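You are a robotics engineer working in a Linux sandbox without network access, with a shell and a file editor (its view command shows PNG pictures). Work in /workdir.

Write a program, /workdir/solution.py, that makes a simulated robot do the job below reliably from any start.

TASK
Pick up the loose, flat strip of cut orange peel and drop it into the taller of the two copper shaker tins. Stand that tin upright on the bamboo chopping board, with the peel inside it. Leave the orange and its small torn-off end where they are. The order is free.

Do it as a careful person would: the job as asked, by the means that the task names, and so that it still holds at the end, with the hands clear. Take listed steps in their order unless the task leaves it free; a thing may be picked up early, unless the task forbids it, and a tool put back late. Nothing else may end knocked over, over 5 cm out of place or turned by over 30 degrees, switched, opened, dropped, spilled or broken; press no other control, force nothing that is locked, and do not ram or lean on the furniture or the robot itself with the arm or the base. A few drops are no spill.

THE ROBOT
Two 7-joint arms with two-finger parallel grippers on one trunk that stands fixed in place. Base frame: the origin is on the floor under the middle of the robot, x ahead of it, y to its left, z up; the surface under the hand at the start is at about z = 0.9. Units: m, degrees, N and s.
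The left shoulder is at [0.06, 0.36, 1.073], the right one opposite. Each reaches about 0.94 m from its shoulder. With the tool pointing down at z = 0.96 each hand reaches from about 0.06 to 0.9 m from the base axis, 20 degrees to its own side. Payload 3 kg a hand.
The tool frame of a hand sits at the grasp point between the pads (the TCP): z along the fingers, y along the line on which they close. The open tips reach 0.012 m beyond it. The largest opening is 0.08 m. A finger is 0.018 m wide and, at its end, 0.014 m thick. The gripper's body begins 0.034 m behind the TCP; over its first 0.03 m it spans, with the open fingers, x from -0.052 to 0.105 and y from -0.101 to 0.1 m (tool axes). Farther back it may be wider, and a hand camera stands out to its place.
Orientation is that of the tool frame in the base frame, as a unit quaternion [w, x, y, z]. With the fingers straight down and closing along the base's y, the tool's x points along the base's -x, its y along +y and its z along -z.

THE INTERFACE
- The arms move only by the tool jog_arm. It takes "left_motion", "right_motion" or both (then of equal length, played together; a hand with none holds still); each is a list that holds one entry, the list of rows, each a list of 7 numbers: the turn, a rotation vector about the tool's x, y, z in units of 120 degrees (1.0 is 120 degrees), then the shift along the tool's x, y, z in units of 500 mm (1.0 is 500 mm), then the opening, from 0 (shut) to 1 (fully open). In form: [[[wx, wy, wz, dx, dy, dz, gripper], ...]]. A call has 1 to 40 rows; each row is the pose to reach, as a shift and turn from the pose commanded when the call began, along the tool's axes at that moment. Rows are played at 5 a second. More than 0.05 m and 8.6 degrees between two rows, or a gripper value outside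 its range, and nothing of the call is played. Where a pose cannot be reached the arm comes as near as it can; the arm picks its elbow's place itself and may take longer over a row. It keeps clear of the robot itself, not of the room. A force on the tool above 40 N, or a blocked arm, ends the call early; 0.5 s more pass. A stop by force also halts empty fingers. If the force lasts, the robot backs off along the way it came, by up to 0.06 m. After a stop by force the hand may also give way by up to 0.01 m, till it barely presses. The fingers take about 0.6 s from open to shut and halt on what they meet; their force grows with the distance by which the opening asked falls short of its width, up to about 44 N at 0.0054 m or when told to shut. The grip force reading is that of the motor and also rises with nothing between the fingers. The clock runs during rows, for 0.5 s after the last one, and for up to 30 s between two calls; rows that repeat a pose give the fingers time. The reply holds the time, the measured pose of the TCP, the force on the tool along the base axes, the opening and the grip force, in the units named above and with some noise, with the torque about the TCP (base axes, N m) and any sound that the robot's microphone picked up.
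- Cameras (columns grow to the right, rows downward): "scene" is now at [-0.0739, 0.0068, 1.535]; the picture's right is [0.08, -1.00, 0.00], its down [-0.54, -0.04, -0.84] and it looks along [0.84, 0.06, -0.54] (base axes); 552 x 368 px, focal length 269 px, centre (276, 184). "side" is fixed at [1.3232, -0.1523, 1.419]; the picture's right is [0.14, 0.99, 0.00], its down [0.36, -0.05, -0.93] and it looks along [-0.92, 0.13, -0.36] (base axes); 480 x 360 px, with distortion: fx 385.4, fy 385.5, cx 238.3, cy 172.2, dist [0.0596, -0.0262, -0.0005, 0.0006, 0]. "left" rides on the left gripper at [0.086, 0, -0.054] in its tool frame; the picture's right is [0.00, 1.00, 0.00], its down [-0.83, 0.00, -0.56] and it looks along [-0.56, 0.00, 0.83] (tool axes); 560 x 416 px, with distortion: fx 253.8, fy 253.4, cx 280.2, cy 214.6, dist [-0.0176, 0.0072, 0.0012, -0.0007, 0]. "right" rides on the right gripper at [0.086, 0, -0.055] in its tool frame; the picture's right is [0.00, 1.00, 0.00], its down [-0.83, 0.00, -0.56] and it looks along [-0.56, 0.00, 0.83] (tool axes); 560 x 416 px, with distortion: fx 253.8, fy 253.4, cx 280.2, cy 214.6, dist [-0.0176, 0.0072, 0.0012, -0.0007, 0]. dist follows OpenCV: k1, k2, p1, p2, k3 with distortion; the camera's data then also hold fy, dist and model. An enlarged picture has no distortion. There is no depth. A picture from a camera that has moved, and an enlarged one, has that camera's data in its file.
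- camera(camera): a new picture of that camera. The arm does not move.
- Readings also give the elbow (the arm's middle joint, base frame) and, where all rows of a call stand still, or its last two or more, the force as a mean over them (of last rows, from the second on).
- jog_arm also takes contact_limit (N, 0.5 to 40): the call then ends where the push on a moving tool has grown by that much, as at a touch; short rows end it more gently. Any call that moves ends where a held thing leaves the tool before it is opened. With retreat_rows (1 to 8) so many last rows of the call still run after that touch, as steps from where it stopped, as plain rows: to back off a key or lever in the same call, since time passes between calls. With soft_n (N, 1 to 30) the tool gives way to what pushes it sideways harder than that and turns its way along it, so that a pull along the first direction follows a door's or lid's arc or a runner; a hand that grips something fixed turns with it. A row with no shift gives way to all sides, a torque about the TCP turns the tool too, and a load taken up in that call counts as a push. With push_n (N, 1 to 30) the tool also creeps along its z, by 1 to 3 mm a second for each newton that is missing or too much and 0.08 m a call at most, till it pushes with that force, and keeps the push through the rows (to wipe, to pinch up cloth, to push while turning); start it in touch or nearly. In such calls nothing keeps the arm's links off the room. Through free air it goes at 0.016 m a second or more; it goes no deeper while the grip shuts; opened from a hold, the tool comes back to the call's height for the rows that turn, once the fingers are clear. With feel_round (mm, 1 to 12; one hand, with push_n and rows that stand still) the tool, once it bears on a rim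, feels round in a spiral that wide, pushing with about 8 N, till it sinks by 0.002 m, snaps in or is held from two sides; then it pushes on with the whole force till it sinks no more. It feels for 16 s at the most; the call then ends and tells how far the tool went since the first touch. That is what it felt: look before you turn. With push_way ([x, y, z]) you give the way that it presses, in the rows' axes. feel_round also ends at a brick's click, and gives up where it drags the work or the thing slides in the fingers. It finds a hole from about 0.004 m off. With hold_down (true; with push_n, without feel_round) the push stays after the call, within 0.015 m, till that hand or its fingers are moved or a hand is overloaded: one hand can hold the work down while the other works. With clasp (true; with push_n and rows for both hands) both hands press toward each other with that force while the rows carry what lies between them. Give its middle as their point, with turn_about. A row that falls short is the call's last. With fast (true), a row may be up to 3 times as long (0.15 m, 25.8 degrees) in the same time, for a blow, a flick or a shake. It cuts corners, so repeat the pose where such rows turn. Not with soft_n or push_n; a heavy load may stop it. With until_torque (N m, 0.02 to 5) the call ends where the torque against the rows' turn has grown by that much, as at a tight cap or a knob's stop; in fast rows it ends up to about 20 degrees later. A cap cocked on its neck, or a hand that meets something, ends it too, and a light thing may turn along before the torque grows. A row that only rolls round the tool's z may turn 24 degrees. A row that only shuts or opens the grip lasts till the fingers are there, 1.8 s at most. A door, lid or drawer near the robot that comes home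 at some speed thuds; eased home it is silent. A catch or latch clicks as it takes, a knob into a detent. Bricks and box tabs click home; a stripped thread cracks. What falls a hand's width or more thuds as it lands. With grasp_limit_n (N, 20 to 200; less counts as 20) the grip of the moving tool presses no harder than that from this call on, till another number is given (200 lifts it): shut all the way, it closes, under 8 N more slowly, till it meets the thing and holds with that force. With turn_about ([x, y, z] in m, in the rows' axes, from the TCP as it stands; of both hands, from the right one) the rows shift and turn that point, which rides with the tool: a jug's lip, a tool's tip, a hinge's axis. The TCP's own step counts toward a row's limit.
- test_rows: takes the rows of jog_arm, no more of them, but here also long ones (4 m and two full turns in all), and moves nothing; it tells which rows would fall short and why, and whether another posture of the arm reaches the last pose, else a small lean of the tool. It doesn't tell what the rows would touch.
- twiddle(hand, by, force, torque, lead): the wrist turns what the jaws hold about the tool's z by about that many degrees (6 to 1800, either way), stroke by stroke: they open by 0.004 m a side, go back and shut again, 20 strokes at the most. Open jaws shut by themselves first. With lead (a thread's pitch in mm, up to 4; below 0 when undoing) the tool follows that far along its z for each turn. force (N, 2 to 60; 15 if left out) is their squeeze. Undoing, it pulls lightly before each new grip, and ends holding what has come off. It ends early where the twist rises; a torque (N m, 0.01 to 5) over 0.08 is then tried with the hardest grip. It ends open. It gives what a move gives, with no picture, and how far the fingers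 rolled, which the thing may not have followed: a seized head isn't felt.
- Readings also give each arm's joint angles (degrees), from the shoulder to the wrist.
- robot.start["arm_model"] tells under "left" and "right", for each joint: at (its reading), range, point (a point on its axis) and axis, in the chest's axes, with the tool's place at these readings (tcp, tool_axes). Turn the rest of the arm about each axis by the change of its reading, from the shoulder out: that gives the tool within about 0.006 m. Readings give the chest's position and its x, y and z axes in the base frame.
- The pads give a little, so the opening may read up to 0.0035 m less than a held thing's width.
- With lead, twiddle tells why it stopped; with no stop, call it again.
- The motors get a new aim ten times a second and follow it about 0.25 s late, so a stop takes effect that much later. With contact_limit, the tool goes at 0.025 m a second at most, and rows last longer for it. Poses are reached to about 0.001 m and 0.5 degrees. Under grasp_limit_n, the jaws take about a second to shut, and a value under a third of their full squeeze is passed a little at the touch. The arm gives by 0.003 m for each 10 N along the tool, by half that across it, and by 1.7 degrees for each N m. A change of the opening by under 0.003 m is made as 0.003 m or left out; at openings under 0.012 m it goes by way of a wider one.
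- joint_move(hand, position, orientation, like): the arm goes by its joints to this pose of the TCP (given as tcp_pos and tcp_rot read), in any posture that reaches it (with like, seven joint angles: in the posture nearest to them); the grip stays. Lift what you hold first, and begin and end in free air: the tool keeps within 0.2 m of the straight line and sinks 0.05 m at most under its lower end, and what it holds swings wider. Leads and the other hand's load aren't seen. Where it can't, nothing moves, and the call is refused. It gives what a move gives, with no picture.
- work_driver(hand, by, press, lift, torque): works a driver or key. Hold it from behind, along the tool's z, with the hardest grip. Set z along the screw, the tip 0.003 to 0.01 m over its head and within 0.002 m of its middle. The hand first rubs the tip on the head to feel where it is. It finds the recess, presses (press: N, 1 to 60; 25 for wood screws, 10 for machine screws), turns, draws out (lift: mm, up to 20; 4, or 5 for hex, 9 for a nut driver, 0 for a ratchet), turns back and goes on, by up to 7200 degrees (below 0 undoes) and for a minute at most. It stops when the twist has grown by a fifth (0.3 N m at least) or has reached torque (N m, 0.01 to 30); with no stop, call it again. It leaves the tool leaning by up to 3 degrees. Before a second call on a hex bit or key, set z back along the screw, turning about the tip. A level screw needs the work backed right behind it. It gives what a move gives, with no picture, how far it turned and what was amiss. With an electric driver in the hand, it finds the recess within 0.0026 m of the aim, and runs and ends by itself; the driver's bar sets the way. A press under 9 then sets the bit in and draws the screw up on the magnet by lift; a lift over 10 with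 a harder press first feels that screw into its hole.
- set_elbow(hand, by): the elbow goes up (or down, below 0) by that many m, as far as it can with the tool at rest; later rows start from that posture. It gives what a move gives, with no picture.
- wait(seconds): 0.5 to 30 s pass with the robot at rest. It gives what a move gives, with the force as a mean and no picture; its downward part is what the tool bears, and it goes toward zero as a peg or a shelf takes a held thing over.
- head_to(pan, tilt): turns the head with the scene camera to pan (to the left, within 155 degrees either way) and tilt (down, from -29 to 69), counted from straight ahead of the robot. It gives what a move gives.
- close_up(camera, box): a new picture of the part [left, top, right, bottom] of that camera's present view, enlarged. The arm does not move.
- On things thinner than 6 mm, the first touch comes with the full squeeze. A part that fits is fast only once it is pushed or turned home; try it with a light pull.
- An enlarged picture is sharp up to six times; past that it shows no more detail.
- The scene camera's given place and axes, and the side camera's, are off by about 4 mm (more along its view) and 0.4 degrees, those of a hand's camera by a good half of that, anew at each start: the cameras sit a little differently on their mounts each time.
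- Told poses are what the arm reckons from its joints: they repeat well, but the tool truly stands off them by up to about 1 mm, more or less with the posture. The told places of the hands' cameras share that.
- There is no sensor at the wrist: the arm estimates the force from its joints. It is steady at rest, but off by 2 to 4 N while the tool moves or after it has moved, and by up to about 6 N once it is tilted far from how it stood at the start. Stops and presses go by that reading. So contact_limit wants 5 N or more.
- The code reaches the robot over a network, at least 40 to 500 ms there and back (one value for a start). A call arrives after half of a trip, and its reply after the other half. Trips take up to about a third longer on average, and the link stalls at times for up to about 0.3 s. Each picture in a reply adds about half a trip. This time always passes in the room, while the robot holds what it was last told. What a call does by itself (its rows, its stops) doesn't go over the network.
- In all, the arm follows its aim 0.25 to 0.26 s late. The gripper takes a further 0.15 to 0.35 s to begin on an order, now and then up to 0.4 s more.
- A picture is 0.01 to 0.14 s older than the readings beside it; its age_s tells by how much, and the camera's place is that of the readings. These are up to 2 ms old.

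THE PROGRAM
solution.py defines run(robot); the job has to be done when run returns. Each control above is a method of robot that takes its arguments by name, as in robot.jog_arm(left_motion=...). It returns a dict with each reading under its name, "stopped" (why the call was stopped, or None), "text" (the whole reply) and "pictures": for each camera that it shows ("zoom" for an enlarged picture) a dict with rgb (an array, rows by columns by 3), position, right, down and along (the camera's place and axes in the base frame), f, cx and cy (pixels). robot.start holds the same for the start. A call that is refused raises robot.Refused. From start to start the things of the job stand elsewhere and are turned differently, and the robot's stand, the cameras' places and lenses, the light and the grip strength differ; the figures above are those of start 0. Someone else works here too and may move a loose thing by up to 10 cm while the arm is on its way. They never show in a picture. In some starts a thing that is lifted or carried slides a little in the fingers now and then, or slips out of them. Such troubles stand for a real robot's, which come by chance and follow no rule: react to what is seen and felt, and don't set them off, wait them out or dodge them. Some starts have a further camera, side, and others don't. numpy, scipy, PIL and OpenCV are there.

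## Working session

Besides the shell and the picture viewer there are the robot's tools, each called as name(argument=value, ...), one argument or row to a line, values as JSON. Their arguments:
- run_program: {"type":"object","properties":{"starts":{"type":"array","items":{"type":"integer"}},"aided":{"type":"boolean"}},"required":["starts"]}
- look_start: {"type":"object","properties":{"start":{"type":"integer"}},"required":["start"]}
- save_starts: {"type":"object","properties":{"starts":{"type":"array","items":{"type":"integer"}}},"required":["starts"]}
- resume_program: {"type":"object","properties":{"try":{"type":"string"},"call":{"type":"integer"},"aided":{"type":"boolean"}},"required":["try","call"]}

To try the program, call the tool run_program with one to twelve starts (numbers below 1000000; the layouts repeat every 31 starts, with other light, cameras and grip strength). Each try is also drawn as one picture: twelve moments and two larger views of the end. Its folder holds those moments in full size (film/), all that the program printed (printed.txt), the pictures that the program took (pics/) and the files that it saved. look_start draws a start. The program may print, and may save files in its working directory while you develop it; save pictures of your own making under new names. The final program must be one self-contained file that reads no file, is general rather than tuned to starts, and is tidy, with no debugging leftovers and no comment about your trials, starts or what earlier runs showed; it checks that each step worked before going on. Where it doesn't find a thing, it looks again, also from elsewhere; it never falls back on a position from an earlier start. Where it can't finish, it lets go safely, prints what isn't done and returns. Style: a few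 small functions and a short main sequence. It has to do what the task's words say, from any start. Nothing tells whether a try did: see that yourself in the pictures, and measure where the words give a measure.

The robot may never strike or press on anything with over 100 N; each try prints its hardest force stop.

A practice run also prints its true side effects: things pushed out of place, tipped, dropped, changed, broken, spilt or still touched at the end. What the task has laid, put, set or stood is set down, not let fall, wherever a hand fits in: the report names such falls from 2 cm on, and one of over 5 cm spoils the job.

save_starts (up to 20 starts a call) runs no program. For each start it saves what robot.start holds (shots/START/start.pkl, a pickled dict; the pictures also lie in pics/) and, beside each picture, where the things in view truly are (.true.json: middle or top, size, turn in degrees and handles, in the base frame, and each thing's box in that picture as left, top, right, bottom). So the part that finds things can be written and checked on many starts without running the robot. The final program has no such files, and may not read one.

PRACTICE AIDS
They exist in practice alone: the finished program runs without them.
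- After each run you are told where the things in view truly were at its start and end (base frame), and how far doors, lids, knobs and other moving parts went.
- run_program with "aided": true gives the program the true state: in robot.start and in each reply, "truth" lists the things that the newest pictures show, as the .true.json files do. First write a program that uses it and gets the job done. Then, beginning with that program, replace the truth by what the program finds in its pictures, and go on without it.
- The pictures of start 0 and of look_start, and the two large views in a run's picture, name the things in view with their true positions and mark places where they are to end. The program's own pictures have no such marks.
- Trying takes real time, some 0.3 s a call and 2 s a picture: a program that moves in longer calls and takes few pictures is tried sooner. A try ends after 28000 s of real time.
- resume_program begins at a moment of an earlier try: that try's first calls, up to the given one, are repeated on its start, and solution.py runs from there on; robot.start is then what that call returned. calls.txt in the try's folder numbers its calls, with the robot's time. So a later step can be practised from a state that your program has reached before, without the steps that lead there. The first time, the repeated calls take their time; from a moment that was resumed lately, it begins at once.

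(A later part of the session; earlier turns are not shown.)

```bash
cd /workdir; cat dev/main.py
```

```text
"""Stand the tall shaker tin on the chopping board and drop the loose orange peel into it.

The right hand carries the tin by its rim and the left hand fetches the peel. Every round
begins with a fresh look, so a step that did not work is simply done again.
"""
from collections import namedtuple
from itertools import product

import cv2
import numpy as np
from numpy.linalg import norm
from scipy import ndimage
from scipy.spatial.transform import Rotation

UP = np.array([0.0, 0.0, 1.0])
COUNTER_Z, BOARD_Z = 0.90, 0.918
BOARD_HALF = np.array([0.155, 0.179])
TIN_HEIGHT, RIM_RADIUS, FOOT_RADIUS, WALL_LEAN = 0.176, 0.045, 0.031, 5
PINCH = np.array([0, 0.0015 - RIM_RADIUS, -0.02])  # from the middle of the rim to the grasp point
ORANGE_RADIUS = 0.039
PITH_SIZE, PEEL_SIZE = (0.027, 0.049), (0.038, 0.068)
OVER_RIM_Z = BOARD_Z + TIN_HEIGHT + 0.045
FULL_OPENING, PEEL_OPENING, RUN_IN = 0.08, 0.056, 0.05
LOOKOUTS = {"left": np.array([0.54, 0.27, 1.28]), "right": np.array([0.52, -0.30, 1.33])}
ROUNDS = 10
# Opposite corners, in the tool frame, of the fingers, knuckles, body, camera and wrist.
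GRIPPER = np.array([[[-0.010, -0.042, -0.020], [0.010, 0.042, 0.012]],
                    [[-0.012, -0.054, -0.037], [0.012, 0.054, -0.020]],
                    [[-0.024, -0.102, -0.100], [0.024, 0.102, -0.034]],
                    [[-0.054, -0.020, -0.100], [0.112, 0.020, -0.050]],
                    [[-0.060, -0.060, -0.300], [0.060, 0.060, -0.100]]])

Found = namedtuple("Found", "centre yaw score")
NOTHING = Found(np.zeros(3), 0, 0)


class Unfinished(Exception):
    """The job cannot go on."""


# ---------------------------------------------------------------- geometry

def heading(yaw):
    return np.array([np.cos(np.radians(yaw)), np.sin(np.radians(yaw)), 0.0])


def at_height(point, z):
    return np.array([point[0], point[1], z])


def aim(yaw=0, lean=0, roll=0):
    """Fingers down, turned about the vertical, with the wrist leaning outward or sideways."""
    return Rotation.from_euler("ZYX", [yaw, 180 + lean, -roll], degrees=True)


def back(turn, distance):
    """A shift away from the fingertips, along the fingers."""
    return turn.apply([0, 0, -distance])


def level_grid(centre, span, cell):
    xs, ys = (np.arange(-round(s / cell), round(s / cell) + 1) * cell for s in np.broadcast_to(span, 2))
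    return centre + np.stack(np.meshgrid(xs, ys, [0.0], indexing="ij"), -1)[:, :, 0]


def within(offsets, half, yaw, power):
    """Which offsets lie in an oval (power 2) or an oblong (high power) of these half sizes."""
    return sum((np.abs(offsets @ heading(yaw + 90 * k)) / half[k]) ** power for k in range(2)) < 1


def over_board(board, points, margin):
    return within(points - board.centre, BOARD_HALF - margin, board.yaw, 20)


def tin_balls(rim):
    """The room that the tin takes up, as balls (x, y, z, radius)."""
    return [(*(rim - depth * UP), RIM_RADIUS + 0.003 - 0.08 * depth) for depth in np.linspace(0.01, 0.165, 9)]


def orange_balls(orange):
    """The room that the orange takes up, with the flap of skin that stands off its upper half."""
    return [(*orange.centre, ORANGE_RADIUS + 0.002), (*(orange.centre + 0.018 * UP), ORANGE_RADIUS + 0.005)]


# ---------------------------------------------------------------- seeing

def project(picture, points):
    """Pixel columns and rows of points in the base frame."""
    rays = points - picture["position"]
    depth = np.maximum(rays @ picture["along"], 1e-3)
    x, y = (np.clip(rays @ picture[axis] / depth, -2, 2) for axis in ("right", "down"))
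    k1, k2, p1, p2, _ = picture.get("dist", np.zeros(5))
    r2 = x * x + y * y
    gain = 1 + k1 * r2 + k2 * r2 * r2
    u = x * gain + 2 * p1 * x * y + p2 * (r2 + 2 * x * x)
    v = y * gain + 2 * p2 * x * y + p1 * (r2 + 2 * y * y)
    return picture["cx"] + picture["f"] * u - 0.5, picture["cy"] + picture.get("fy", picture["f"]) * v - 0.5


def plan_view(picture, grid):
    """The picture laid flat on a level grid, and which of its cells are in view."""
    u, v = (np.float32(a) for a in project(picture, grid))
    rgb = np.float32(picture["rgb"])
    seen = (u >= 0) & (u <= rgb.shape[1] - 1) & (v >= 0) & (v <= rgb.shape[0] - 1)
    return cv2.remap(rgb, u, v, cv2.INTER_LINEAR, borderMode=cv2.BORDER_REPLICATE), seen


def along_sight(picture, points, z):
    """Where the lines of sight through these points reach the height z."""
    rays = points - picture["position"]
    return points + rays * (z - points[..., 2:]) / rays[..., 2:]


def tints(view):
    """Red, and green and blue as parts of red."""
    red, green, blue = np.moveaxis(cv2.GaussianBlur(view, (0, 0), 0.7) + 3, 2, 0)
    return red, green / red, blue / red


def correlate(image, kernel):
    return cv2.filter2D(np.float32(image), -1, kernel, borderType=cv2.BORDER_CONSTANT)


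def best_of(candidates):
    return max([NOTHING, *candidates], key=lambda found: found.score)


def peak(scores, grid, yaw=0):
    return Found(grid[np.unravel_index(scores.argmax(), scores.shape)], yaw, scores.max())


def rim_votes(picture, grid, cell):
    """For each cell, how well the picture's edges follow a circle of the rim's size around it."""
    view, seen = plan_view(picture, grid)
    tone = cv2.GaussianBlur(np.log(view + 15), (0, 0), 0.8)
    edge = ((np.gradient(tone, axis=0) + 1j * np.gradient(tone, axis=1)) ** 2).mean(2) * seen
    strength = np.sqrt(np.abs(edge))
    edge /= (strength + 1e-6) * (0.5 * strength + cv2.GaussianBlur(strength, (0, 0), 2.5) + 0.015)
    offset = level_grid(np.zeros(3), RIM_RADIUS + 3 * cell, cell) @ [1, 1j, 0]
    ring = np.exp(-((np.abs(offset) - RIM_RADIUS) / cell) ** 2)
    kernel = ring / ring.sum() * np.exp(2j * np.angle(offset))
    return np.maximum(correlate(edge.real, kernel.real) + correlate(edge.imag, kernel.imag), 0)


def find_rim(pictures, centre, span, cell, rises):
    """The level circle near centre on which the best two of the pictures agree."""
    def at(rise):
        grid = level_grid(centre + rise * UP, span, cell)
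        votes = np.sort([rim_votes(picture, grid, cell) for picture in pictures], axis=0)[-2:]
        return peak(np.sqrt(votes[0] * votes[-1]), grid)
    return best_of(map(at, rises))


def fit_shape(mask, grid, half, yaw, power):
    """Where the mask fills a shape best and is emptiest in a band around it."""
    cell = grid[1, 0, 0] - grid[0, 0, 0]
    offsets = level_grid(np.zeros(3), norm(half) + 5 * cell, cell)
    inner = within(offsets, half, yaw, power)
    band = within(offsets, np.add(half, 5 * cell), yaw, power) & ~inner
    return peak(correlate(mask, inner / inner.sum() - band / band.sum()), grid, yaw)


def find_board(picture):
    grid = level_grid(np.array([0.65, 0.1, BOARD_Z]), (0.3, 0.5), 0.004)
    view, seen = plan_view(picture, grid)
    _, green, blue = tints(view)
    bamboo = seen & (blue < 0.6) & (green > 0.5) & (green < 0.9)
    return best_of(fit_shape(bamboo, grid, BOARD_HALF, yaw, 20) for yaw in range(-90, 90, 2))


def skin_and_pith(picture, board, balls):
    """Cells on and beside the board that are more orange than it, or pale with warm colour all round."""
    grid = level_grid(board.centre + 0.006 * UP, (0.25, 0.27), 0.0015)
    view, seen = plan_view(picture, grid)
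    rays = grid - picture["position"]
    for *centre, radius in balls:
        seen &= norm(np.cross(rays, np.subtract(centre, picture["position"])), axis=2) > radius * norm(rays, axis=2)
    red, green, blue = (tint / np.median(tint[seen & over_board(board, grid, 0)]) for tint in tints(view))
    warm = seen & (blue < 1.7) & (green > 0.8)
    pith = ndimage.binary_fill_holes(warm) & ~warm & seen & (red > 0.7)
    return warm & (blue < 0.75) & (red > 0.7), pith, grid


def find_orange(picture, board, balls):
    skin, pith, grid = skin_and_pith(picture, board, balls)
    fruit = ndimage.binary_closing(skin | pith, iterations=3)
    return fit_shape(fruit, along_sight(picture, grid, BOARD_Z + ORANGE_RADIUS), [ORANGE_RADIUS] * 2, 0, 2)


def strips(mask, grid, size):
    """The mask's patches, with their long axes, scored by likeness to an oval of this size."""
    cell = grid[1, 0, 0] - grid[0, 0, 0]
    labels, count = ndimage.label(ndimage.binary_opening(mask, iterations=3))
    for label in range(1, count + 1):
        points = grid[labels == label]
        spread, axes = np.linalg.eigh(np.cov(points[:, :2].T))
        extent = 4 * np.sqrt(spread)
        solidity = len(points) * cell ** 2 / (np.pi / 4 * extent.prod())
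        likeness = np.minimum(extent / size, size / extent).prod()
        yield Found(points.mean(0), np.degrees(np.arctan2(axes[1, 1], axes[0, 1])), solidity * likeness)


def find_peel(picture, board, balls):
    """The strip, pith or skin up; its centre is given on the surface that it lies on."""
    skin, pith, grid = skin_and_pith(picture, board, balls)
    peel = best_of([*strips(pith, grid, PITH_SIZE), *strips(skin, grid, PEEL_SIZE)])
    surface = BOARD_Z if over_board(board, peel.centre, 0) else COUNTER_Z
    return peel._replace(centre=at_height(along_sight(picture, peel.centre, surface + 0.006), surface))


# ---------------------------------------------------------------- moving

class Hand:
    """One arm with its latest readings, moved to poses in the base frame."""

    def __init__(self, robot, side):
        self.robot, self.side, self.asked = robot, side, FULL_OPENING
        self.read(robot.start)

    def read(self, reply):
        self.position = np.array(reply[f"{self.side}_tcp_pos"])
        self.turn = Rotation.from_quat(np.roll(reply[f"{self.side}_tcp_rot"], -1))
        self.opening = reply[f"{self.side}_opening"]
        self.squeeze = reply[f"{self.side}_grip_force"]

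    def motion(self, position, turn, step):
        """A straight move that starts and ends softly, as the argument of a call."""
        shift = self.turn.inv().apply(position - self.position)
        twist = (self.turn.inv() * turn).as_rotvec(degrees=True)
        count = int(np.clip(np.ceil(1.5 * max(norm(shift) / step, norm(twist) / 8)), 3, 40))
        parts = [3 * t ** 2 - 2 * t ** 3 for t in np.arange(1, count + 1) / count]
        rows = [np.r_[twist * s / 120, shift * s / 0.5, self.asked / FULL_OPENING].tolist() for s in parts]
        return {f"{self.side}_motion": [rows]}

    def move(self, position, turn=None, opening=None, step=0.045, **limits):
        """True if the tool got there."""
        self.asked = self.asked if opening is None else opening
        turn = self.turn if turn is None else turn
        self.read(self.robot.jog_arm(**self.motion(position, turn, step), **limits))
        return norm(self.position - position) < 0.004

    def feel_to(self, position, turn=None, step=0.01):
        """Move till there, or in touch. The force is a rough estimate, so a touch counts once it repeats."""
        for attempt in range(4):
            before = self.position
            if self.move(position, turn, step=step, contact_limit=6):
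                return True
            if attempt and norm(self.position - before) < 0.002:
                break
        return False

    def jaws(self, opening, rise=0.0):
        self.move(self.position + rise * UP, opening=opening)

    def reaches(self, position, turn):
        return f"{self.side} hand would fall short" not in self.robot.test_rows(**self.motion(position, turn, 0.045))

    def look(self):
        return self.robot.camera(camera=self.side)["pictures"][self.side]

    def withdraw(self, shift=(0, 0, 0)):
        if self.position[2] < OVER_RIM_Z - 0.01:
            self.move(at_height(self.position, OVER_RIM_Z))
        self.move(LOOKOUTS[self.side] + shift, aim(lean=12), FULL_OPENING)


# ---------------------------------------------------------------- looking round

def survey(robot, left, right):
    """The board and the middle of the tall tin's rim. The short tin's rim is below the heights searched."""
    for shift in ([0, 0, 0], [-0.03, -0.12, 0], [0.02, 0.08, 0.03]):
        left.withdraw(shift)
        right.withdraw(shift)
        pictures = [left.look(), right.look(), robot.camera(camera="scene")["pictures"]["scene"]]
        board = best_of(map(find_board, pictures))
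        middle = np.array([0.6, -0.05, COUNTER_Z + TIN_HEIGHT])
        rim = find_rim(pictures, middle, (0.28, 0.6), 0.003, np.arange(-0.012, 0.031, 0.006))
        if board.score > 0.7 and rim.score > 0.4:
            surface = BOARD_Z if over_board(board, rim.centre, 0) else COUNTER_Z
            return board, at_height(rim.centre, surface + TIN_HEIGHT)
    raise Unfinished("the tall tin was not found upright" if board.score > 0.7 else "the board was not found")


def look_for_fruit(hand, board, rim, viewpoints):
    """The orange and the peel (None if unseen), from the first viewpoint that shows both."""
    for viewpoint in viewpoints:
        hand.move(viewpoint, aim(lean=10), FULL_OPENING)
        picture = hand.look()
        orange = find_orange(picture, board, tin_balls(rim))
        peel = find_peel(picture, board, tin_balls(rim) + orange_balls(orange))
        if orange.score > 0.5 and peel.score > 0.6:
            return orange, peel
    return orange, None


def board_viewpoints(board):
    return board.centre + [[0, -0.02, 0.3], [-0.03, 0.14, 0.3], [0.07, -0.04, 0.23], [-0.06, -0.13, 0.3]]


def rim_near(picture, rim):
    """The middle of the rim as one close picture shows it, or None."""
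    near = find_rim([picture], rim, 0.16, 0.0015, (-0.004, 0, 0.004))
    return along_sight(picture, near.centre, rim[2]) if near.score > 0.4 else None


def agrees(seen, expected, tolerance=0.01):
    return seen is not None and norm(seen - expected) < tolerance


def peel_is_inside(hand, rim):
    """Seen from straight above, an empty tin has an even floor and black walls.

    The peel shows as a dark patch on that floor, and the walls mirror it.
    """
    hand.move(rim + [0.062, 0, 0.09], aim(lean=20), FULL_OPENING)
    picture = hand.look()
    seen = rim_near(picture, rim)
    if not agrees(seen, rim, 0.02):
        return False
    grid = level_grid(at_height(seen, BOARD_Z + 0.01), 0.08, 0.001)
    tone = plan_view(picture, grid)[0][..., 0]
    radius = norm(grid - grid.mean((0, 1)), axis=2)
    tone /= np.percentile(tone[radius < 0.05], 90)
    patch = np.mean(tone[radius < 0.027] < 0.5)
    walls = np.median(tone[(radius > 0.065) & (radius < 0.078)])
    print("inside", patch, walls)
    return patch > 0.12 or walls > 0.4


# ---------------------------------------------------------------- the tin

def free_spot(board, rim, orange, peel):
    """A place well inside the board's edges, far from the fruit, with the orange not in the way to it."""
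    spots = level_grid(board.centre, 0.2, 0.005).reshape(-1, 3)
    spots = spots[over_board(board, spots, FOOT_RADIUS + 0.045)]
    room = np.min([norm((spots - thing.centre)[:, :2], axis=1) for thing in (orange, peel or orange)], axis=0)
    way = np.linspace(rim, spots, 12)[1:] - orange.centre
    blocked = (norm(way[..., :2], axis=2) < ORANGE_RADIUS + RIM_RADIUS + 0.01).any(0)
    return spots[np.argmax(room - 0.3 * norm(spots - rim, axis=1) - blocked)]


def holds_tin(hand):
    return hand.asked == 0 and hand.opening > 0.0012


def grip_tin(hand, rim):
    """Pinch the tin's wall below the rim, looking twice on the way. True if it is held."""
    hand.move(rim + PINCH + 0.16 * UP, aim(), 0.04)
    for height in (0.05, 0):
        seen = rim_near(hand.look(), rim)
        if not (agrees(seen, rim, 0.02) and hand.feel_to(seen + PINCH + height * UP, aim(roll=WALL_LEAN))):
            return False
        rim = seen
    hand.jaws(0)
    return holds_tin(hand)


def carry_tin(hand, stops):
    """Take the tin low over these places while it is held, and lower it till it stands."""
    height = COUNTER_Z + TIN_HEIGHT + 0.05
    for stop in stops:
        if not (hand.move(at_height(stop, height) + PINCH, step=0.02) and holds_tin(hand)):
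            break
    if holds_tin(hand):
        hand.feel_to(at_height(hand.position, height + PINCH[2] - 0.06), step=0.004)


def stand_tin_on_board(left, right, board, rim):
    spot = free_spot(board, rim, *look_for_fruit(left, board, rim, board_viewpoints(board)))
    left.withdraw([0, 0.08, 0])
    if grip_tin(right, rim):
        start = right.position - PINCH
        drawn_back = [] if over_board(board, start, 0) or start[0] < spot[0] else [(spot[0], start[1])]
        carry_tin(right, [start, *drawn_back, spot])
    right.jaws(0.03)
    right.move(right.position + back(right.turn, 0.06))


# ---------------------------------------------------------------- the peel

def clearance(position, turn, balls):
    """The least gap between gripper and balls on the way to this pose: down, then along the fingers."""
    way = [position + back(turn, min(s, RUN_IN)) + max(s - RUN_IN, 0) * UP for s in np.arange(0, 0.2, 0.015)]
    balls = np.array(balls)
    centres = ((balls[:, :3] - np.array(way)[:, None]) @ turn.as_matrix())[:, :, None]
    gaps = norm(centres - np.clip(centres, GRIPPER[:, 0], GRIPPER[:, 1]), axis=3)
    return (gaps - balls[:, 3:]).min()


def plan_grasp(hand, peel, balls):
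    """A pose well in reach with the jaws across the strip, as plain as the things around allow, or None."""
    plans = []
    for flip, skew, lean, shift in product((0, 180), (-12, 0, 12), (-25, 0, 15, 20, 25), (-0.012, 0, 0.012)):
        yaw = (peel.yaw + flip + skew + 180) % 360 - 180
        pose = peel.centre + shift * heading(peel.yaw) + 0.014 * UP, aim(yaw, lean)
        gap = clearance(*pose, balls)
        if abs(yaw) < 120 and gap > -0.003:
            oddness = 1e-4 * (abs(lean) + 2 * abs(skew) + abs(yaw) / 3) + 0.2 * abs(shift)
            plans.append((oddness - min(gap, 0.015), pose))
    for _, (position, turn) in sorted(plans, key=lambda plan: plan[0]):
        if all(hand.reaches(position + back(turn, s), turn) for s in (RUN_IN + 0.02, 0)):
            return position, turn
    return None


def holds_peel(hand):
    return hand.asked < PEEL_SIZE[0] and hand.squeeze > 0.4


def carry_peel(hand, position, turn):
    """The soft strip's shifting can end a move early, so go on for as long as it is felt."""
    for _ in range(3):
        if hand.move(position, turn, step=0.03) or not holds_peel(hand):
            break
    return holds_peel(hand) and norm(hand.position - position) < 0.015


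def pick_peel(hand, board, peel, balls, position, turn):
    """Touch down on both sides of the strip, close till it bows, and lift. True if it came along."""
    entry = position + back(turn, RUN_IN)
    hand.move(at_height(entry, OVER_RIM_Z), turn, PEEL_OPENING)
    hand.move(entry, turn, step=0.03)
    hand.feel_to(position + back(turn, 0.025), turn)
    seen = find_peel(hand.look(), board, balls)
    if seen.score > 0.5 and agrees(seen.centre, peel.centre):
        hand.feel_to(position + seen.centre - peel.centre + back(turn, -0.008), turn, step=0.003)
        if hand.position[2] < position[2] + 0.006:
            hand.jaws(0.036, rise=0.001)
            hand.jaws(0.018, rise=0.005)
    return carry_peel(hand, entry, turn) and carry_peel(hand, at_height(position, OVER_RIM_Z), aim())


def drop_peel(hand, board, rim, offset):
    """Bring the strip over the tin and into its mouth, seeing each time that the tin is there, and open."""
    for _ in range(3):
        if not carry_peel(hand, at_height(rim - offset, OVER_RIM_Z), aim()):
            return
        seen = rim_near(hand.look(), rim)
        if agrees(seen, rim):
            hand.feel_to(at_height(seen - offset, rim[2]), aim())
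            if agrees(rim_near(hand.look(), seen), seen):
                hand.jaws(0.045)
                return
            carry_peel(hand, at_height(hand.position, OVER_RIM_Z), aim())
        elif seen is not None and over_board(board, seen, 0):
            rim = seen


def lay_peel_back(hand, position, turn):
    entry = position + back(turn, RUN_IN)
    for stop in (at_height(entry, OVER_RIM_Z), entry):
        carry_peel(hand, stop, turn)
    hand.feel_to(position + 0.01 * UP, turn)
    hand.jaws(PEEL_OPENING)
    hand.move(entry, turn)


def put_peel_in_tin(left, right, board, rim):
    orange, peel = look_for_fruit(left, board, rim, board_viewpoints(board))
    if peel:
        nearby = at_height(peel.centre, OVER_RIM_Z) + [[0.02, 0, 0], [0.04, -0.05, 0], [0.04, 0.05, 0]]
        orange, peel = look_for_fruit(left, board, rim, nearby)
    if not peel:
        return
    balls = tin_balls(rim) + orange_balls(orange)
    grasp = plan_grasp(left, peel, balls)
    if grasp is None:
        stand_tin_on_board(left, right, board, rim)
    elif pick_peel(left, board, peel, balls, *grasp):
        drop_peel(left, board, rim, (aim() * grasp[1].inv()).apply(peel.centre - grasp[0]))
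    if holds_peel(left):
        lay_peel_back(left, *grasp)


# ---------------------------------------------------------------- the job

def run(robot):
    left, right = Hand(robot, "left"), Hand(robot, "right")
    undone = "the tin is not on the board and the peel is not in it"
    try:
        robot.head_to(pan=-10, tilt=42)
        for _ in range(ROUNDS):
            board, rim = survey(robot, left, right)
            if not over_board(board, rim, FOOT_RADIUS + 0.01):
                stand_tin_on_board(left, right, board, rim)
            elif not peel_is_inside(left, rim):
                undone = "the peel is not in the tin"
                put_peel_in_tin(left, right, board, rim)
            else:
                print("Done: the tall tin stands on the board with the peel inside it.")
                break
        else:
            raise Unfinished("the tries are used up")
    except (Unfinished, robot.Refused) as reason:
        print(f"Not done: {undone} ({reason}).")
    left.withdraw()
    right.withdraw()
```

```bash
cd /workdir; cat dev/wrap.py; cat dev/common.py; cat dev/show.py; ls runs
```

```text
# ======== development wrapper
import pickle, sys, builtins, time
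_OUT=open('out.txt','w'); _LOG=[]; _T={}
def _w(*a): _OUT.write(' '.join(map(str,a))+'\n'); _OUT.flush()
def print(*a):
    _w('PRINT',*a)
    if str(a[0]).startswith(('Done','Not done')): builtins.print(*a)
def _stack():
    f=sys._getframe(2); n=[]
    while f:
        if f.f_code.co_name not in ('move','feel_to','rim_in_view','jaws','look','call','reaches','run','_run','<module>','wrapped') and f.f_code.co_filename==_w.__code__.co_filename: n.append(f.f_code.co_name)
        f=f.f_back
    return '<'.join(n[:2])
class _Proxy:
    def __init__(s,robot): s._r=robot; s.start=robot.start; s.Refused=robot.Refused; s.n=0
    def __getattr__(s,name):
        def call(**kw):
            r=getattr(s._r,name)(**kw); tag=_stack(); s.n+=1
            for t in r.get('truth',[]) or []:
                old=_T.get(t['name'])
                if old and 'centre' in t and 'cork' not in t['name'] and norm(np.subtract(old['centre'],t['centre']))>0.002: _w('      TRUTH',t['name'],old['centre'],'->',t['centre'],t.get('tilt',''))
                _T[t['name']]=t
            if name in('camera','close_up'):
                cam=list(r['pictures'])[0]
                _LOG.append(dict(tag=tag,cam=cam,pic=r['pictures'][cam],truth=dict(_T),n=s.n)); _w(s.n,'picture',len(_LOG)-1,cam,tag)
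            elif name=='jog_arm':
                h=[k for k in kw if k.endswith('_motion')][0][:-7]
                _w(s.n,tag,h,'t',r['time_s'],r[h+'_tcp_pos'],'F',r[h+'_contact_force'],'o',r[h+'_opening'],r[h+'_grip_force'],(r['stopped'] or '')[:60],*[l[:160] for l in r['text'].split('\n') if not l.startswith(('right_','left_','chest','head pan','time_s','left joints allow','right joints allow','stopped','truth')) and len(l)<600])
            else: _w(s.n,name,tag,[k for k in r if 'short' in k])
            return r
        return call
def _spy(name):
    f=globals()[name]
    def wrapped(*a,**k):
        r=f(*a,**k)
        if isinstance(r,Found): _w('   ',name,np.round(r.centre,4),round(r.yaw),round(float(r.score),2))
        elif name=='plan_grasp' and r is not None: _w('   ',name,np.round(r[0],4),np.round((r[1]*aim().inv()).as_euler('ZYX',degrees=True)),round(clearance(*r,a[2]),4))
        else: _w('   ',name,r)
        return r
    globals()[name]=wrapped
for _n in ['find_rim','find_board','find_orange','find_peel','free_spot','plan_grasp']: _spy(_n)
_run=run
def run(robot):
    try: _run(_Proxy(robot))
    finally: pickle.dump(_LOG,open('log.pkl','wb'))
import pickle, json, glob, os, numpy as np, cv2
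def load(s):
    d=pickle.load(open(f'/workdir/shots/{s}/start.pkl','rb'))
    T={}
    for f in glob.glob(f'/workdir/shots/{s}/pics/*.true.json'):
        for t in json.load(open(f))['things']:
            k=t['name']
            if k=='cork stopper': k+=str(t['centre'][:2])
            T.setdefault(k,t)
    return d,T
def starts():
    return sorted(int(x) for x in os.listdir('/workdir/shots'))
def save(name,rgb): cv2.imwrite(name,cv2.cvtColor(rgb,cv2.COLOR_RGB2BGR))
def sheet(ims,n):
    h=max(i.shape[0] for i in ims); w=max(i.shape[1] for i in ims)
    rows=(len(ims)+n-1)//n
    o=np.zeros((rows*h,n*w,3),np.uint8)
    for k,i in enumerate(ims):
        o[(k//n)*h:(k//n)*h+i.shape[0],(k%n)*w:(k%n)*w+i.shape[1]]=i
    return o
def log(run): return pickle.load(open(f'/workdir/runs/{run}/log.pkl','rb'))
def small(im,s): return cv2.resize(np.ascontiguousarray(im),None,fx=s,fy=s,interpolation=cv2.INTER_AREA)
import sys
from common import *
def show(run,tags,n=3,out='s.png',scale=1):
    L=pickle.load(open(f'/workdir/runs/{run}/log.pkl','rb'))
    ims=[]
    for e in L:
        if tags and not any(e['tag'].startswith(t) for t in tags): continue
        im=np.ascontiguousarray(e['pic']['rgb']).copy()
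        if scale!=1: im=cv2.resize(im,None,fx=scale,fy=scale,interpolation=cv2.INTER_AREA)
        cv2.putText(im,e['tag']+' '+e['cam'],(4,14),0,.5,(0,255,0),1); ims.append(im)
    save('/workdir/dev/'+out,sheet(ims,n))
if __name__=='__main__': show(sys.argv[1],sys.argv[2:])
003_start0
004_start0
005_start0
006_start0
007_start1
007_start10
007_start2
007_start3
007_start4
007_start5
007_start6
007_start7
007_start8
007_start9
008_start10
008_start3
009_start10
009_start3
010_start3
011_start3
012_start3
013_start2
014_start10
014_start11
014_start12
014_start13
014_start14
014_start15
014_start16
014_start17
014_start18
014_start19
014_start20
014_start3
015_start16
016_start16
016_start19
017_start21
017_start22
017_start23
017_start24
017_start25
017_start26
017_start27
017_start28
```

```bash
cd /workdir; grep -H -E '    plan_grasp|PRINT|TRUTH.*(part|half|torn|orange [^p])' runs/017_*/out.txt | cut -c1-200; echo; cut -c1-210 runs/017_start22/out.txt
```

```text
runs/017_start21/out.txt:PRINT inside 0.0 0.10694877
runs/017_start21/out.txt:    plan_grasp [0.6563 0.2078 0.932 ] [14. 25.  0.] 0.001
runs/017_start21/out.txt:PRINT inside 0.6160909488412768 1.0630033
runs/017_start21/out.txt:PRINT Done: the tall tin stands on the board with the peel inside it.
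runs/017_start22/out.txt:PRINT inside 0.0 0.07628085
runs/017_start22/out.txt:    plan_grasp [0.7101 0.1566 0.932 ] [25. 25.  0.] -0.0001
runs/017_start22/out.txt:PRINT inside 0.9121119370354176 0.9489413
runs/017_start22/out.txt:PRINT Done: the tall tin stands on the board with the peel inside it.
runs/017_start23/out.txt:PRINT inside 0.0 0.07557278
runs/017_start23/out.txt:    plan_grasp [0.6615 0.1043 0.932 ] [14. 25. -0.] 0.0016
runs/017_start23/out.txt:PRINT inside 0.915172715347617 0.95985866
runs/017_start23/out.txt:PRINT Done: the tall tin stands on the board with the peel inside it.
runs/017_start24/out.txt:PRINT inside 0.0 0.05759907
runs/017_start24/out.txt:    plan_grasp [0.712  0.2094 0.932 ] [15. 25.  0.] 0.0009
runs/017_start24/out.txt:PRINT inside 0.20157411456055968 0.651263
runs/017_start24/out.txt:PRINT Done: the tall tin stands on the board with the peel inside it.
runs/017_start25/out.txt:PRINT inside 0.0 0.083999835
runs/017_start25/out.txt:    plan_grasp [0.6619 0.1115 0.932 ] [14. 25.  0.] 0.0017
runs/017_start25/out.txt:PRINT inside 0.9274158285964145 0.95387626
runs/017_start25/out.txt:PRINT Done: the tall tin stands on the board with the peel inside it.
runs/017_start26/out.txt:PRINT inside 0.0 0.10872113
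runs/017_start26/out.txt:    plan_grasp [0.7132 0.1593 0.932 ] [14. 25. -0.] 0.0016
runs/017_start26/out.txt:PRINT inside 0.7459554000874508 0.9761315
runs/017_start26/out.txt:PRINT Done: the tall tin stands on the board with the peel inside it.
runs/017_start27/out.txt:PRINT inside 0.0 0.08505052
runs/017_start27/out.txt:    plan_grasp [0.7096 0.207  0.932 ] [26. 25.  0.] -0.0006
runs/017_start27/out.txt:PRINT inside 0.9733275032794053 0.9448309
runs/017_start27/out.txt:PRINT Done: the tall tin stands on the board with the peel inside it.
runs/017_start28/out.txt:PRINT inside 0.0 0.101289496
runs/017_start28/out.txt:    plan_grasp [0.6618 0.1549 0.932 ] [14. 25.  0.] 0.0026
runs/017_start28/out.txt:PRINT inside 0.9475295146480105 0.938997
runs/017_start28/out.txt:PRINT Done: the tall tin stands on the board with the peel inside it.

1 head_to  []
2 withdraw<survey left t 2.8 [0.54, 0.2706, 1.2798] F [1.8, -0.8, 1.9] o 0.08 0.0 
3 withdraw<survey right t 4.1 [0.5198, -0.2999, 1.3299] F [0.0, 0.5, 0.3] o 0.08 0.0 
4 picture 0 left survey
5 picture 1 right survey
6 picture 2 scene survey
    find_board [0.626 0.144 0.918] -2 0.93
    find_board [0.626 0.136 0.918] -2 0.84
    find_board [0.614 0.14  0.918] -4 0.9
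    find_rim [ 0.558 -0.212  1.076] 0 0.73
7 look_for_fruit<stand_tin_on_board left t 8.0 [0.6266, 0.1238, 1.218] F [1.5, 0.9, 1.0] o 0.08 0.0 
8 picture 3 left look_for_fruit<stand_tin_on_board
    find_orange [0.6383 0.1871 0.957 ] 0 0.79
    find_peel [0.6989 0.1516 0.918 ] -153 0.92
    free_spot [0.556 0.044 0.918]
9 withdraw<stand_tin_on_board left t 10.8 [0.5402, 0.3512, 1.2801] F [3.0, -0.1, 0.4] o 0.08 0.1 
10 grip_tin<stand_tin_on_board right t 12.5 [0.5579, -0.2564, 1.2161] F [0.4, 0.2, 1.0] o 0.04 0.0 
11 picture 4 right grip_tin<stand_tin_on_board
    find_rim [ 0.5625 -0.209   1.072 ] 0 0.88
      TRUTH large copper shaker tin [0.561, -0.21, 0.988] -> [0.593, -0.245, 0.988] 0
12 grip_tin<stand_tin_on_board right t 18.3 [0.5609, -0.2526, 1.1058] F [-0.9, -0.1, 0.5] o 0.04 0.2 
13 picture 5 right grip_tin<stand_tin_on_board
    find_rim [ 0.5922 -0.2444  1.076 ] 0 0.56
14 stand_tin_on_board right t 20.0 [0.5609, -0.2527, 1.106] F [-0.5, 0.7, 0.1] o 0.0301 0.1 
15 stand_tin_on_board right t 21.3 [0.5602, -0.2588, 1.1654] F [-0.1, -0.4, 0.5] o 0.0301 0.2 
16 withdraw<survey left t 22.6 [0.5406, 0.2688, 1.2797] F [1.9, 1.2, 0.9] o 0.08 0.1 
17 withdraw<survey right t 24.4 [0.5217, -0.2992, 1.3296] F [-0.3, -0.3, -0.3] o 0.0798 0.1 
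18 picture 6 left survey
19 picture 7 right survey
20 picture 8 scene survey
    find_board [0.626 0.144 0.918] -2 0.93
    find_board [0.626 0.136 0.918] -2 0.84
    find_board [0.614 0.14  0.918] -4 0.9
    find_rim [ 0.591 -0.245  1.076] 0 0.73
21 look_for_fruit<stand_tin_on_board left t 28.2 [0.6256, 0.1238, 1.2173] F [0.5, 1.3, 0.6] o 0.08 0.1 
22 picture 9 left look_for_fruit<stand_tin_on_board
    find_orange [0.6369 0.1872 0.957 ] 0 0.82
    find_peel [0.6982 0.152  0.918 ] -153 0.92
    free_spot [0.556 0.044 0.918]
23 withdraw<stand_tin_on_board left t 31.1 [0.5393, 0.3509, 1.2796] F [2.2, -1.5, 0.0] o 0.08 0.1 
24 grip_tin<stand_tin_on_board right t 32.7 [0.5898, -0.2887, 1.2163] F [-1.0, -0.3, 0.8] o 0.0398 0.1 
25 picture 10 right grip_tin<stand_tin_on_board
    find_rim [ 0.5955 -0.2435  1.072 ] 0 0.9
26 grip_tin<stand_tin_on_board right t 38.5 [0.5933, -0.287, 1.106] F [0.3, 0.2, 1.7] o 0.0398 0.1 
27 picture 11 right grip_tin<stand_tin_on_board
    find_rim [ 0.5937 -0.2444  1.076 ] 0 0.67
28 grip_tin<stand_tin_on_board right t 41.8 [0.5934, -0.2882, 1.0559] F [-0.2, 0.5, 1.0] o 0.0398 0.0 
      TRUTH large copper shaker tin [0.593, -0.245, 0.988] -> [0.593, -0.247, 0.988] 0
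29 grip_tin<stand_tin_on_board right t 43.4 [0.5934, -0.2886, 1.0562] F [0.9, 1.9, 2.5] o 0.0045 41.9 
      TRUTH large copper shaker tin [0.593, -0.247, 0.988] -> [0.594, -0.248, 1.037] 1
30 carry_tin<stand_tin_on_board right t 45.0 [0.5942, -0.2883, 1.1059] F [0.1, -0.2, -1.7] o 0.0045 42.1 
      TRUTH large copper shaker tin [0.594, -0.248, 1.037] -> [0.556, -0.248, 1.037] 1
31 carry_tin<stand_tin_on_board right t 46.3 [0.5554, -0.2883, 1.1056] F [-0.6, 0.2, -1.6] o 0.0045 42.1 
      TRUTH large copper shaker tin [0.556, -0.248, 1.037] -> [0.557, 0.041, 1.038] 1
32 carry_tin<stand_tin_on_board right t 51.4 [0.5572, 0.0003, 1.1066] F [0.4, 0.2, -0.3] o 0.0045 42.6 
      TRUTH large copper shaker tin [0.557, 0.041, 1.038] -> [0.557, 0.041, 1.007] 0
33 carry_tin<stand_tin_on_board right t 55.0 [0.5567, -0.0001, 1.0753] F [-0.7, 0.3, -1.6] o 0.0045 42.3 stopped in row 14 (right hand): the force on the tool change
34 carry_tin<stand_tin_on_board right t 56.4 [0.5575, 0.0002, 1.075] F [-0.4, 0.6, -1.2] o 0.0045 41.6 stopped in row 4 (right hand): the force on the tool changed
35 stand_tin_on_board right t 57.9 [0.5562, 0.0007, 1.0752] F [-0.2, 0.4, 0.6] o 0.0306 0.0 
36 stand_tin_on_board right t 59.2 [0.557, -0.0046, 1.1343] F [-1.2, -0.3, 0.2] o 0.0306 0.1 
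37 withdraw<survey left t 60.4 [0.54, 0.2695, 1.2803] F [1.3, 1.2, 0.3] o 0.08 0.0 
38 withdraw<survey right t 63.5 [0.5201, -0.3013, 1.3294] F [0.5, 0.8, 0.2] o 0.08 0.0 
39 picture 12 left survey
40 picture 13 right survey
41 picture 14 scene survey
    find_board [0.626 0.144 0.918] -2 0.84
    find_board [0.626 0.136 0.918] -2 0.77
    find_board [0.614 0.14  0.918] -4 0.84
    find_rim [0.561 0.037 1.088] 0 0.75
42 peel_is_inside left t 67.8 [0.6219, 0.0372, 1.1841] F [1.9, 0.4, 1.8] o 0.08 0.0 
43 picture 15 left peel_is_inside
    find_rim [0.558  0.0415 1.09  ] 0 0.93
PRINT inside 0.0 0.07628085
44 look_for_fruit<put_peel_in_tin left t 69.5 [0.6147, 0.1206, 1.2178] F [0.9, -0.9, 0.8] o 0.08 0.1 
45 picture 16 left look_for_fruit<put_peel_in_tin
    find_orange [0.6359 0.1874 0.957 ] 0 0.78
    find_peel [0.6979 0.1519 0.918 ] -152 0.94
46 look_for_fruit<put_peel_in_tin left t 71.6 [0.7182, 0.1513, 1.1383] F [0.7, 0.1, 1.6] o 0.08 0.1 
47 picture 17 left look_for_fruit<put_peel_in_tin
    find_orange [0.64   0.1864 0.957 ] 0 0.83
    find_peel [0.6993 0.1516 0.918 ] -155 0.94
48 test_rows <genexpr><plan_grasp []
49 test_rows <genexpr><plan_grasp []
    plan_grasp [0.7101 0.1566 0.932 ] [25. 25.  0.] -0.0001
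50 pick_peel<put_peel_in_tin left t 73.9 [0.7228, 0.1589, 1.1384] F [2.9, 1.5, 2.0] o 0.056 0.1  left hand out of reach, approached as far as the arm can: row 4 (row 4: the arm is stretched; short by 0.005 m an
51 pick_peel<put_peel_in_tin left t 76.4 [0.7287, 0.1657, 0.9775] F [2.7, -0.5, 2.1] o 0.056 0.0 
52 pick_peel<put_peel_in_tin left t 78.1 [0.7196, 0.1607, 0.9549] F [2.7, 0.0, 2.4] o 0.056 0.1 
53 picture 18 left pick_peel<put_peel_in_tin
    find_peel [0.6994 0.1515 0.918 ] -153 0.93
54 pick_peel<put_peel_in_tin left t 81.9 [0.7106, 0.1565, 0.9334] F [2.4, 0.5, 2.6] o 0.056 0.0 stopped in row 13 (left hand): the force on the tool changed
55 pick_peel<put_peel_in_tin left t 83.3 [0.7104, 0.1568, 0.9333] F [2.4, 0.5, 1.7] o 0.056 0.0 stopped in row 4 (left hand): the force on the tool changed 
56 pick_peel<put_peel_in_tin left t 84.8 [0.7108, 0.1567, 0.9344] F [2.4, 0.4, 2.4] o 0.0363 1.1 
      TRUTH orange peel [0.701, 0.151, 0.922] -> [0.701, 0.151, 0.924] 
57 pick_peel<put_peel_in_tin left t 86.0 [0.711, 0.1563, 0.9421] F [2.7, 0.2, 4.7] o 0.0181 2.9 
      TRUTH orange peel [0.701, 0.151, 0.924] -> [0.705, 0.154, 0.926] 
58 carry_peel<pick_peel left t 86.7 [0.7146, 0.1591, 0.946] F [2.4, -0.4, -0.3] o 0.0178 1.5 stopped in row 1 (left hand): the held thing left the tool; 
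      TRUTH orange peel [0.705, 0.154, 0.926] -> [0.72, 0.16, 0.957] 
59 carry_peel<pick_peel left t 88.0 [0.7293, 0.1651, 0.9774] F [0.8, 0.0, 0.5] o 0.0178 0.9 
      TRUTH orange peel [0.72, 0.16, 0.957] -> [0.709, 0.155, 1.116] 
60 carry_peel<pick_peel left t 90.5 [0.7098, 0.1567, 1.1389] F [2.8, 0.3, -1.0] o 0.0178 1.5 
      TRUTH orange peel [0.709, 0.155, 1.116] -> [0.564, 0.036, 1.117] 
61 carry_peel<drop_peel left t 93.1 [0.5655, 0.0369, 1.1398] F [2.6, 1.2, 1.5] o 0.0178 1.4 
62 picture 19 left drop_peel<put_peel_in_tin
    find_rim [0.558  0.0415 1.094 ] 0 0.72
      TRUTH orange peel [0.565, 0.036, 1.117] -> [0.562, 0.04, 1.071] 
63 drop_peel<put_peel_in_tin left t 96.1 [0.5633, 0.0412, 1.0935] F [1.8, -0.2, 1.9] o 0.0178 1.5 
64 picture 20 left drop_peel<put_peel_in_tin
    find_rim [0.558  0.0415 1.094 ] 0 0.61
      TRUTH orange peel [0.562, 0.04, 1.071] -> [0.56, 0.046, 0.937] 
65 drop_peel<put_peel_in_tin left t 98.0 [0.5633, 0.0413, 1.0937] F [2.0, -0.2, 1.7] o 0.0446 0.1 
66 withdraw<survey left t 99.3 [0.563, 0.0416, 1.1392] F [1.0, 0.2, -2.0] o 0.0446 0.1 
67 withdraw<survey left t 101.9 [0.5406, 0.2699, 1.2804] F [1.6, -0.7, 0.1] o 0.0797 0.0 
68 withdraw<survey right t 103.2 [0.5206, -0.2996, 1.3299] F [1.0, -0.1, -0.2] o 0.08 0.0 
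69 picture 21 left survey
70 picture 22 right survey
71 picture 23 scene survey
    find_board [0.626 0.144 0.918] -2 0.85
    find_board [0.626 0.136 0.918] -2 0.78
    find_board [0.614 0.14  0.918] -4 0.85
    find_rim [0.561 0.037 1.088] 0 0.73
72 peel_is_inside left t 107.7 [0.6227, 0.0365, 1.1839] F [1.1, 1.1, 1.1] o 0.0797 0.1 
73 picture 24 left peel_is_inside
    find_rim [0.558  0.0415 1.094 ] 0 0.79
PRINT inside 0.9121119370354176 0.9489413
PRINT Done: the tall tin stands on the board with the peel inside it.
74 withdraw left t 110.5 [0.5399, 0.2703, 1.2805] F [1.9, -0.7, 0.9] o 0.0797 0.1 
75 withdraw right t 111.7 [0.5194, -0.2997, 1.3298] F [0.0, -0.2, 1.1] o 0.08 0.0 
```

```bash
cd /workdir; grep -h TRUTH runs/017_*/out.txt | sed -E 's/ *TRUTH ([a-zA-Z -]+) \[.*/\1/' | sort | uniq -c; echo; grep -A1 -h 'picture .* drop_peel' runs/017_*/out.txt | grep find_rim; echo; grep -v -E 'find_board|picture' runs/017_start25/out.txt | cut -c1-170 | sed -n 1,75p | grep -E 'TRUTH|find_rim|stand_tin|PRINT' | head -40
```

```text
     42 large copper shaker tin
     59 orange peel

    find_rim [0.5025 0.094  1.09  ] 0 0.51
    find_rim [0.4992 0.0943 1.094 ] 0 0.5
    find_rim [0.558  0.0415 1.094 ] 0 0.72
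    find_rim [0.558  0.0415 1.094 ] 0 0.61
    find_rim [ 0.51  -0.014  1.094] 0 0.69
    find_rim [ 0.5115 -0.014   1.094 ] 0 0.48
    find_rim [0.564  0.0955 1.09  ] 0 0.69
    find_rim [0.5592 0.0943 1.094 ] 0 0.51
    find_rim [0.486  0.0025 1.094 ] 0 0.65
    find_rim [0.4845 0.0025 1.094 ] 0 0.65
    find_rim [0.5535 0.049  1.094 ] 0 0.64
    find_rim [0.549  0.0475 1.098 ] 0 0.52
    find_rim [0.5565 0.0925 1.09  ] 0 0.57
    find_rim [0.5546 0.0928 1.094 ] 0 0.54
    find_rim [0.5085 0.0355 1.098 ] 0 0.68
    find_rim [0.5089 0.0353 1.098 ] 0 0.59

    find_rim [ 0.492 -0.212  1.07 ] 0 0.72
7 look_for_fruit<stand_tin_on_board left t 8.1 [0.5624, 0.0758, 1.2183] F [-1.1, 2.1, 1.0] o 0.08 0.0 
9 withdraw<stand_tin_on_board left t 11.1 [0.5405, 0.3506, 1.2792] F [-0.7, 0.7, 0.2] o 0.08 0.1 
10 grip_tin<stand_tin_on_board right t 12.9 [0.4923, -0.2553, 1.2156] F [-0.2, 2.0, -0.3] o 0.0399 0.0 
    find_rim [ 0.492 -0.212  1.072] 0 0.86
      TRUTH large copper shaker tin [0.49, -0.211, 0.988] -> [0.521, -0.258, 0.988] 0
12 grip_tin<stand_tin_on_board right t 18.6 [0.4902, -0.2561, 1.1065] F [-0.7, 0.0, 0.4] o 0.0399 0.0 
    find_rim [ 0.5248 -0.2579  1.072 ] 0 0.63
14 stand_tin_on_board right t 20.3 [0.49, -0.2561, 1.1055] F [-0.4, -0.2, 0.4] o 0.03 0.1 
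15 stand_tin_on_board right t 21.7 [0.4898, -0.2617, 1.1657] F [-0.4, -0.4, 0.4] o 0.03 0.1 
    find_rim [ 0.522 -0.257  1.07 ] 0 0.76
21 look_for_fruit<stand_tin_on_board left t 28.6 [0.5612, 0.076, 1.2185] F [-1.2, 0.7, 0.4] o 0.08 0.1 
23 withdraw<stand_tin_on_board left t 31.6 [0.5411, 0.3495, 1.2816] F [-0.3, 0.7, 1.1] o 0.08 0.0 
24 grip_tin<stand_tin_on_board right t 33.1 [0.5215, -0.2996, 1.216] F [0.7, -0.7, 0.0] o 0.0399 0.0 
    find_rim [ 0.522  -0.2585  1.072 ] 0 0.89
26 grip_tin<stand_tin_on_board right t 38.9 [0.5206, -0.3031, 1.1064] F [0.5, -0.6, -0.9] o 0.0399 0.1 
    find_rim [ 0.5233 -0.2578  1.072 ] 0 0.72
28 grip_tin<stand_tin_on_board right t 42.0 [0.5198, -0.303, 1.0557] F [-0.3, 1.3, 0.9] o 0.0399 0.1 
      TRUTH large copper shaker tin [0.521, -0.258, 0.988] -> [0.52, -0.261, 0.988] 0
29 grip_tin<stand_tin_on_board right t 43.7 [0.5198, -0.3028, 1.0562] F [-0.1, 2.0, 2.2] o 0.0046 36.2 
      TRUTH large copper shaker tin [0.52, -0.261, 0.988] -> [0.52, -0.262, 1.037] 1
30 carry_tin<stand_tin_on_board right t 45.1 [0.5194, -0.3034, 1.1059] F [-0.7, 0.5, -2.3] o 0.0046 36.0 
      TRUTH large copper shaker tin [0.52, -0.262, 1.037] -> [0.482, -0.261, 1.036] 1
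31 carry_tin<stand_tin_on_board right t 46.4 [0.4821, -0.3025, 1.1049] F [0.1, -1.0, -2.0] o 0.0046 36.3 
      TRUTH large copper shaker tin [0.482, -0.261, 1.036] -> [0.483, -0.001, 1.039] 0
32 carry_tin<stand_tin_on_board right t 51.0 [0.4827, -0.0429, 1.1077] F [0.3, 0.2, -2.0] o 0.0046 35.8 
      TRUTH large copper shaker tin [0.483, -0.001, 1.039] -> [0.484, -0.001, 1.007] 0
33 carry_tin<stand_tin_on_board right t 54.5 [0.4836, -0.0427, 1.0752] F [-0.1, 0.7, -2.5] o 0.0046 36.0 stopped in row 14 (right hand): the force on the tool change
34 carry_tin<stand_tin_on_board right t 55.9 [0.4829, -0.0428, 1.0752] F [-0.1, 1.0, -2.1] o 0.0046 35.9 stopped in row 3 (right hand): the force on the tool changed
35 stand_tin_on_board right t 57.5 [0.4831, -0.0428, 1.0752] F [-0.1, 1.0, -0.1] o 0.0296 0.1 
36 stand_tin_on_board right t 58.8 [0.4828, -0.0475, 1.1347] F [0.4, -0.3, -0.5] o 0.0296 0.1 
    find_rim [ 0.483 -0.002  1.088] 0 0.69
    find_rim [0.486  0.0025 1.09  ] 0 0.91
PRINT inside 0.0 0.083999835
      TRUTH orange peel [0.651, 0.102, 0.923] -> [0.649, 0.105, 0.922] 
      TRUTH orange peel [0.649, 0.105, 0.922] -> [0.649, 0.105, 0.924] 
      TRUTH orange peel [0.649, 0.105, 0.924] -> [0.669, 0.11, 0.95] 
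      TRUTH orange peel [0.669, 0.11, 0.95] -> [0.672, 0.111, 0.957] 
      TRUTH orange peel [0.672, 0.111, 0.957] -> [0.66, 0.107, 1.116] 
      TRUTH orange peel [0.66, 0.107, 1.116] -> [0.485, -0.003, 1.114] 
```

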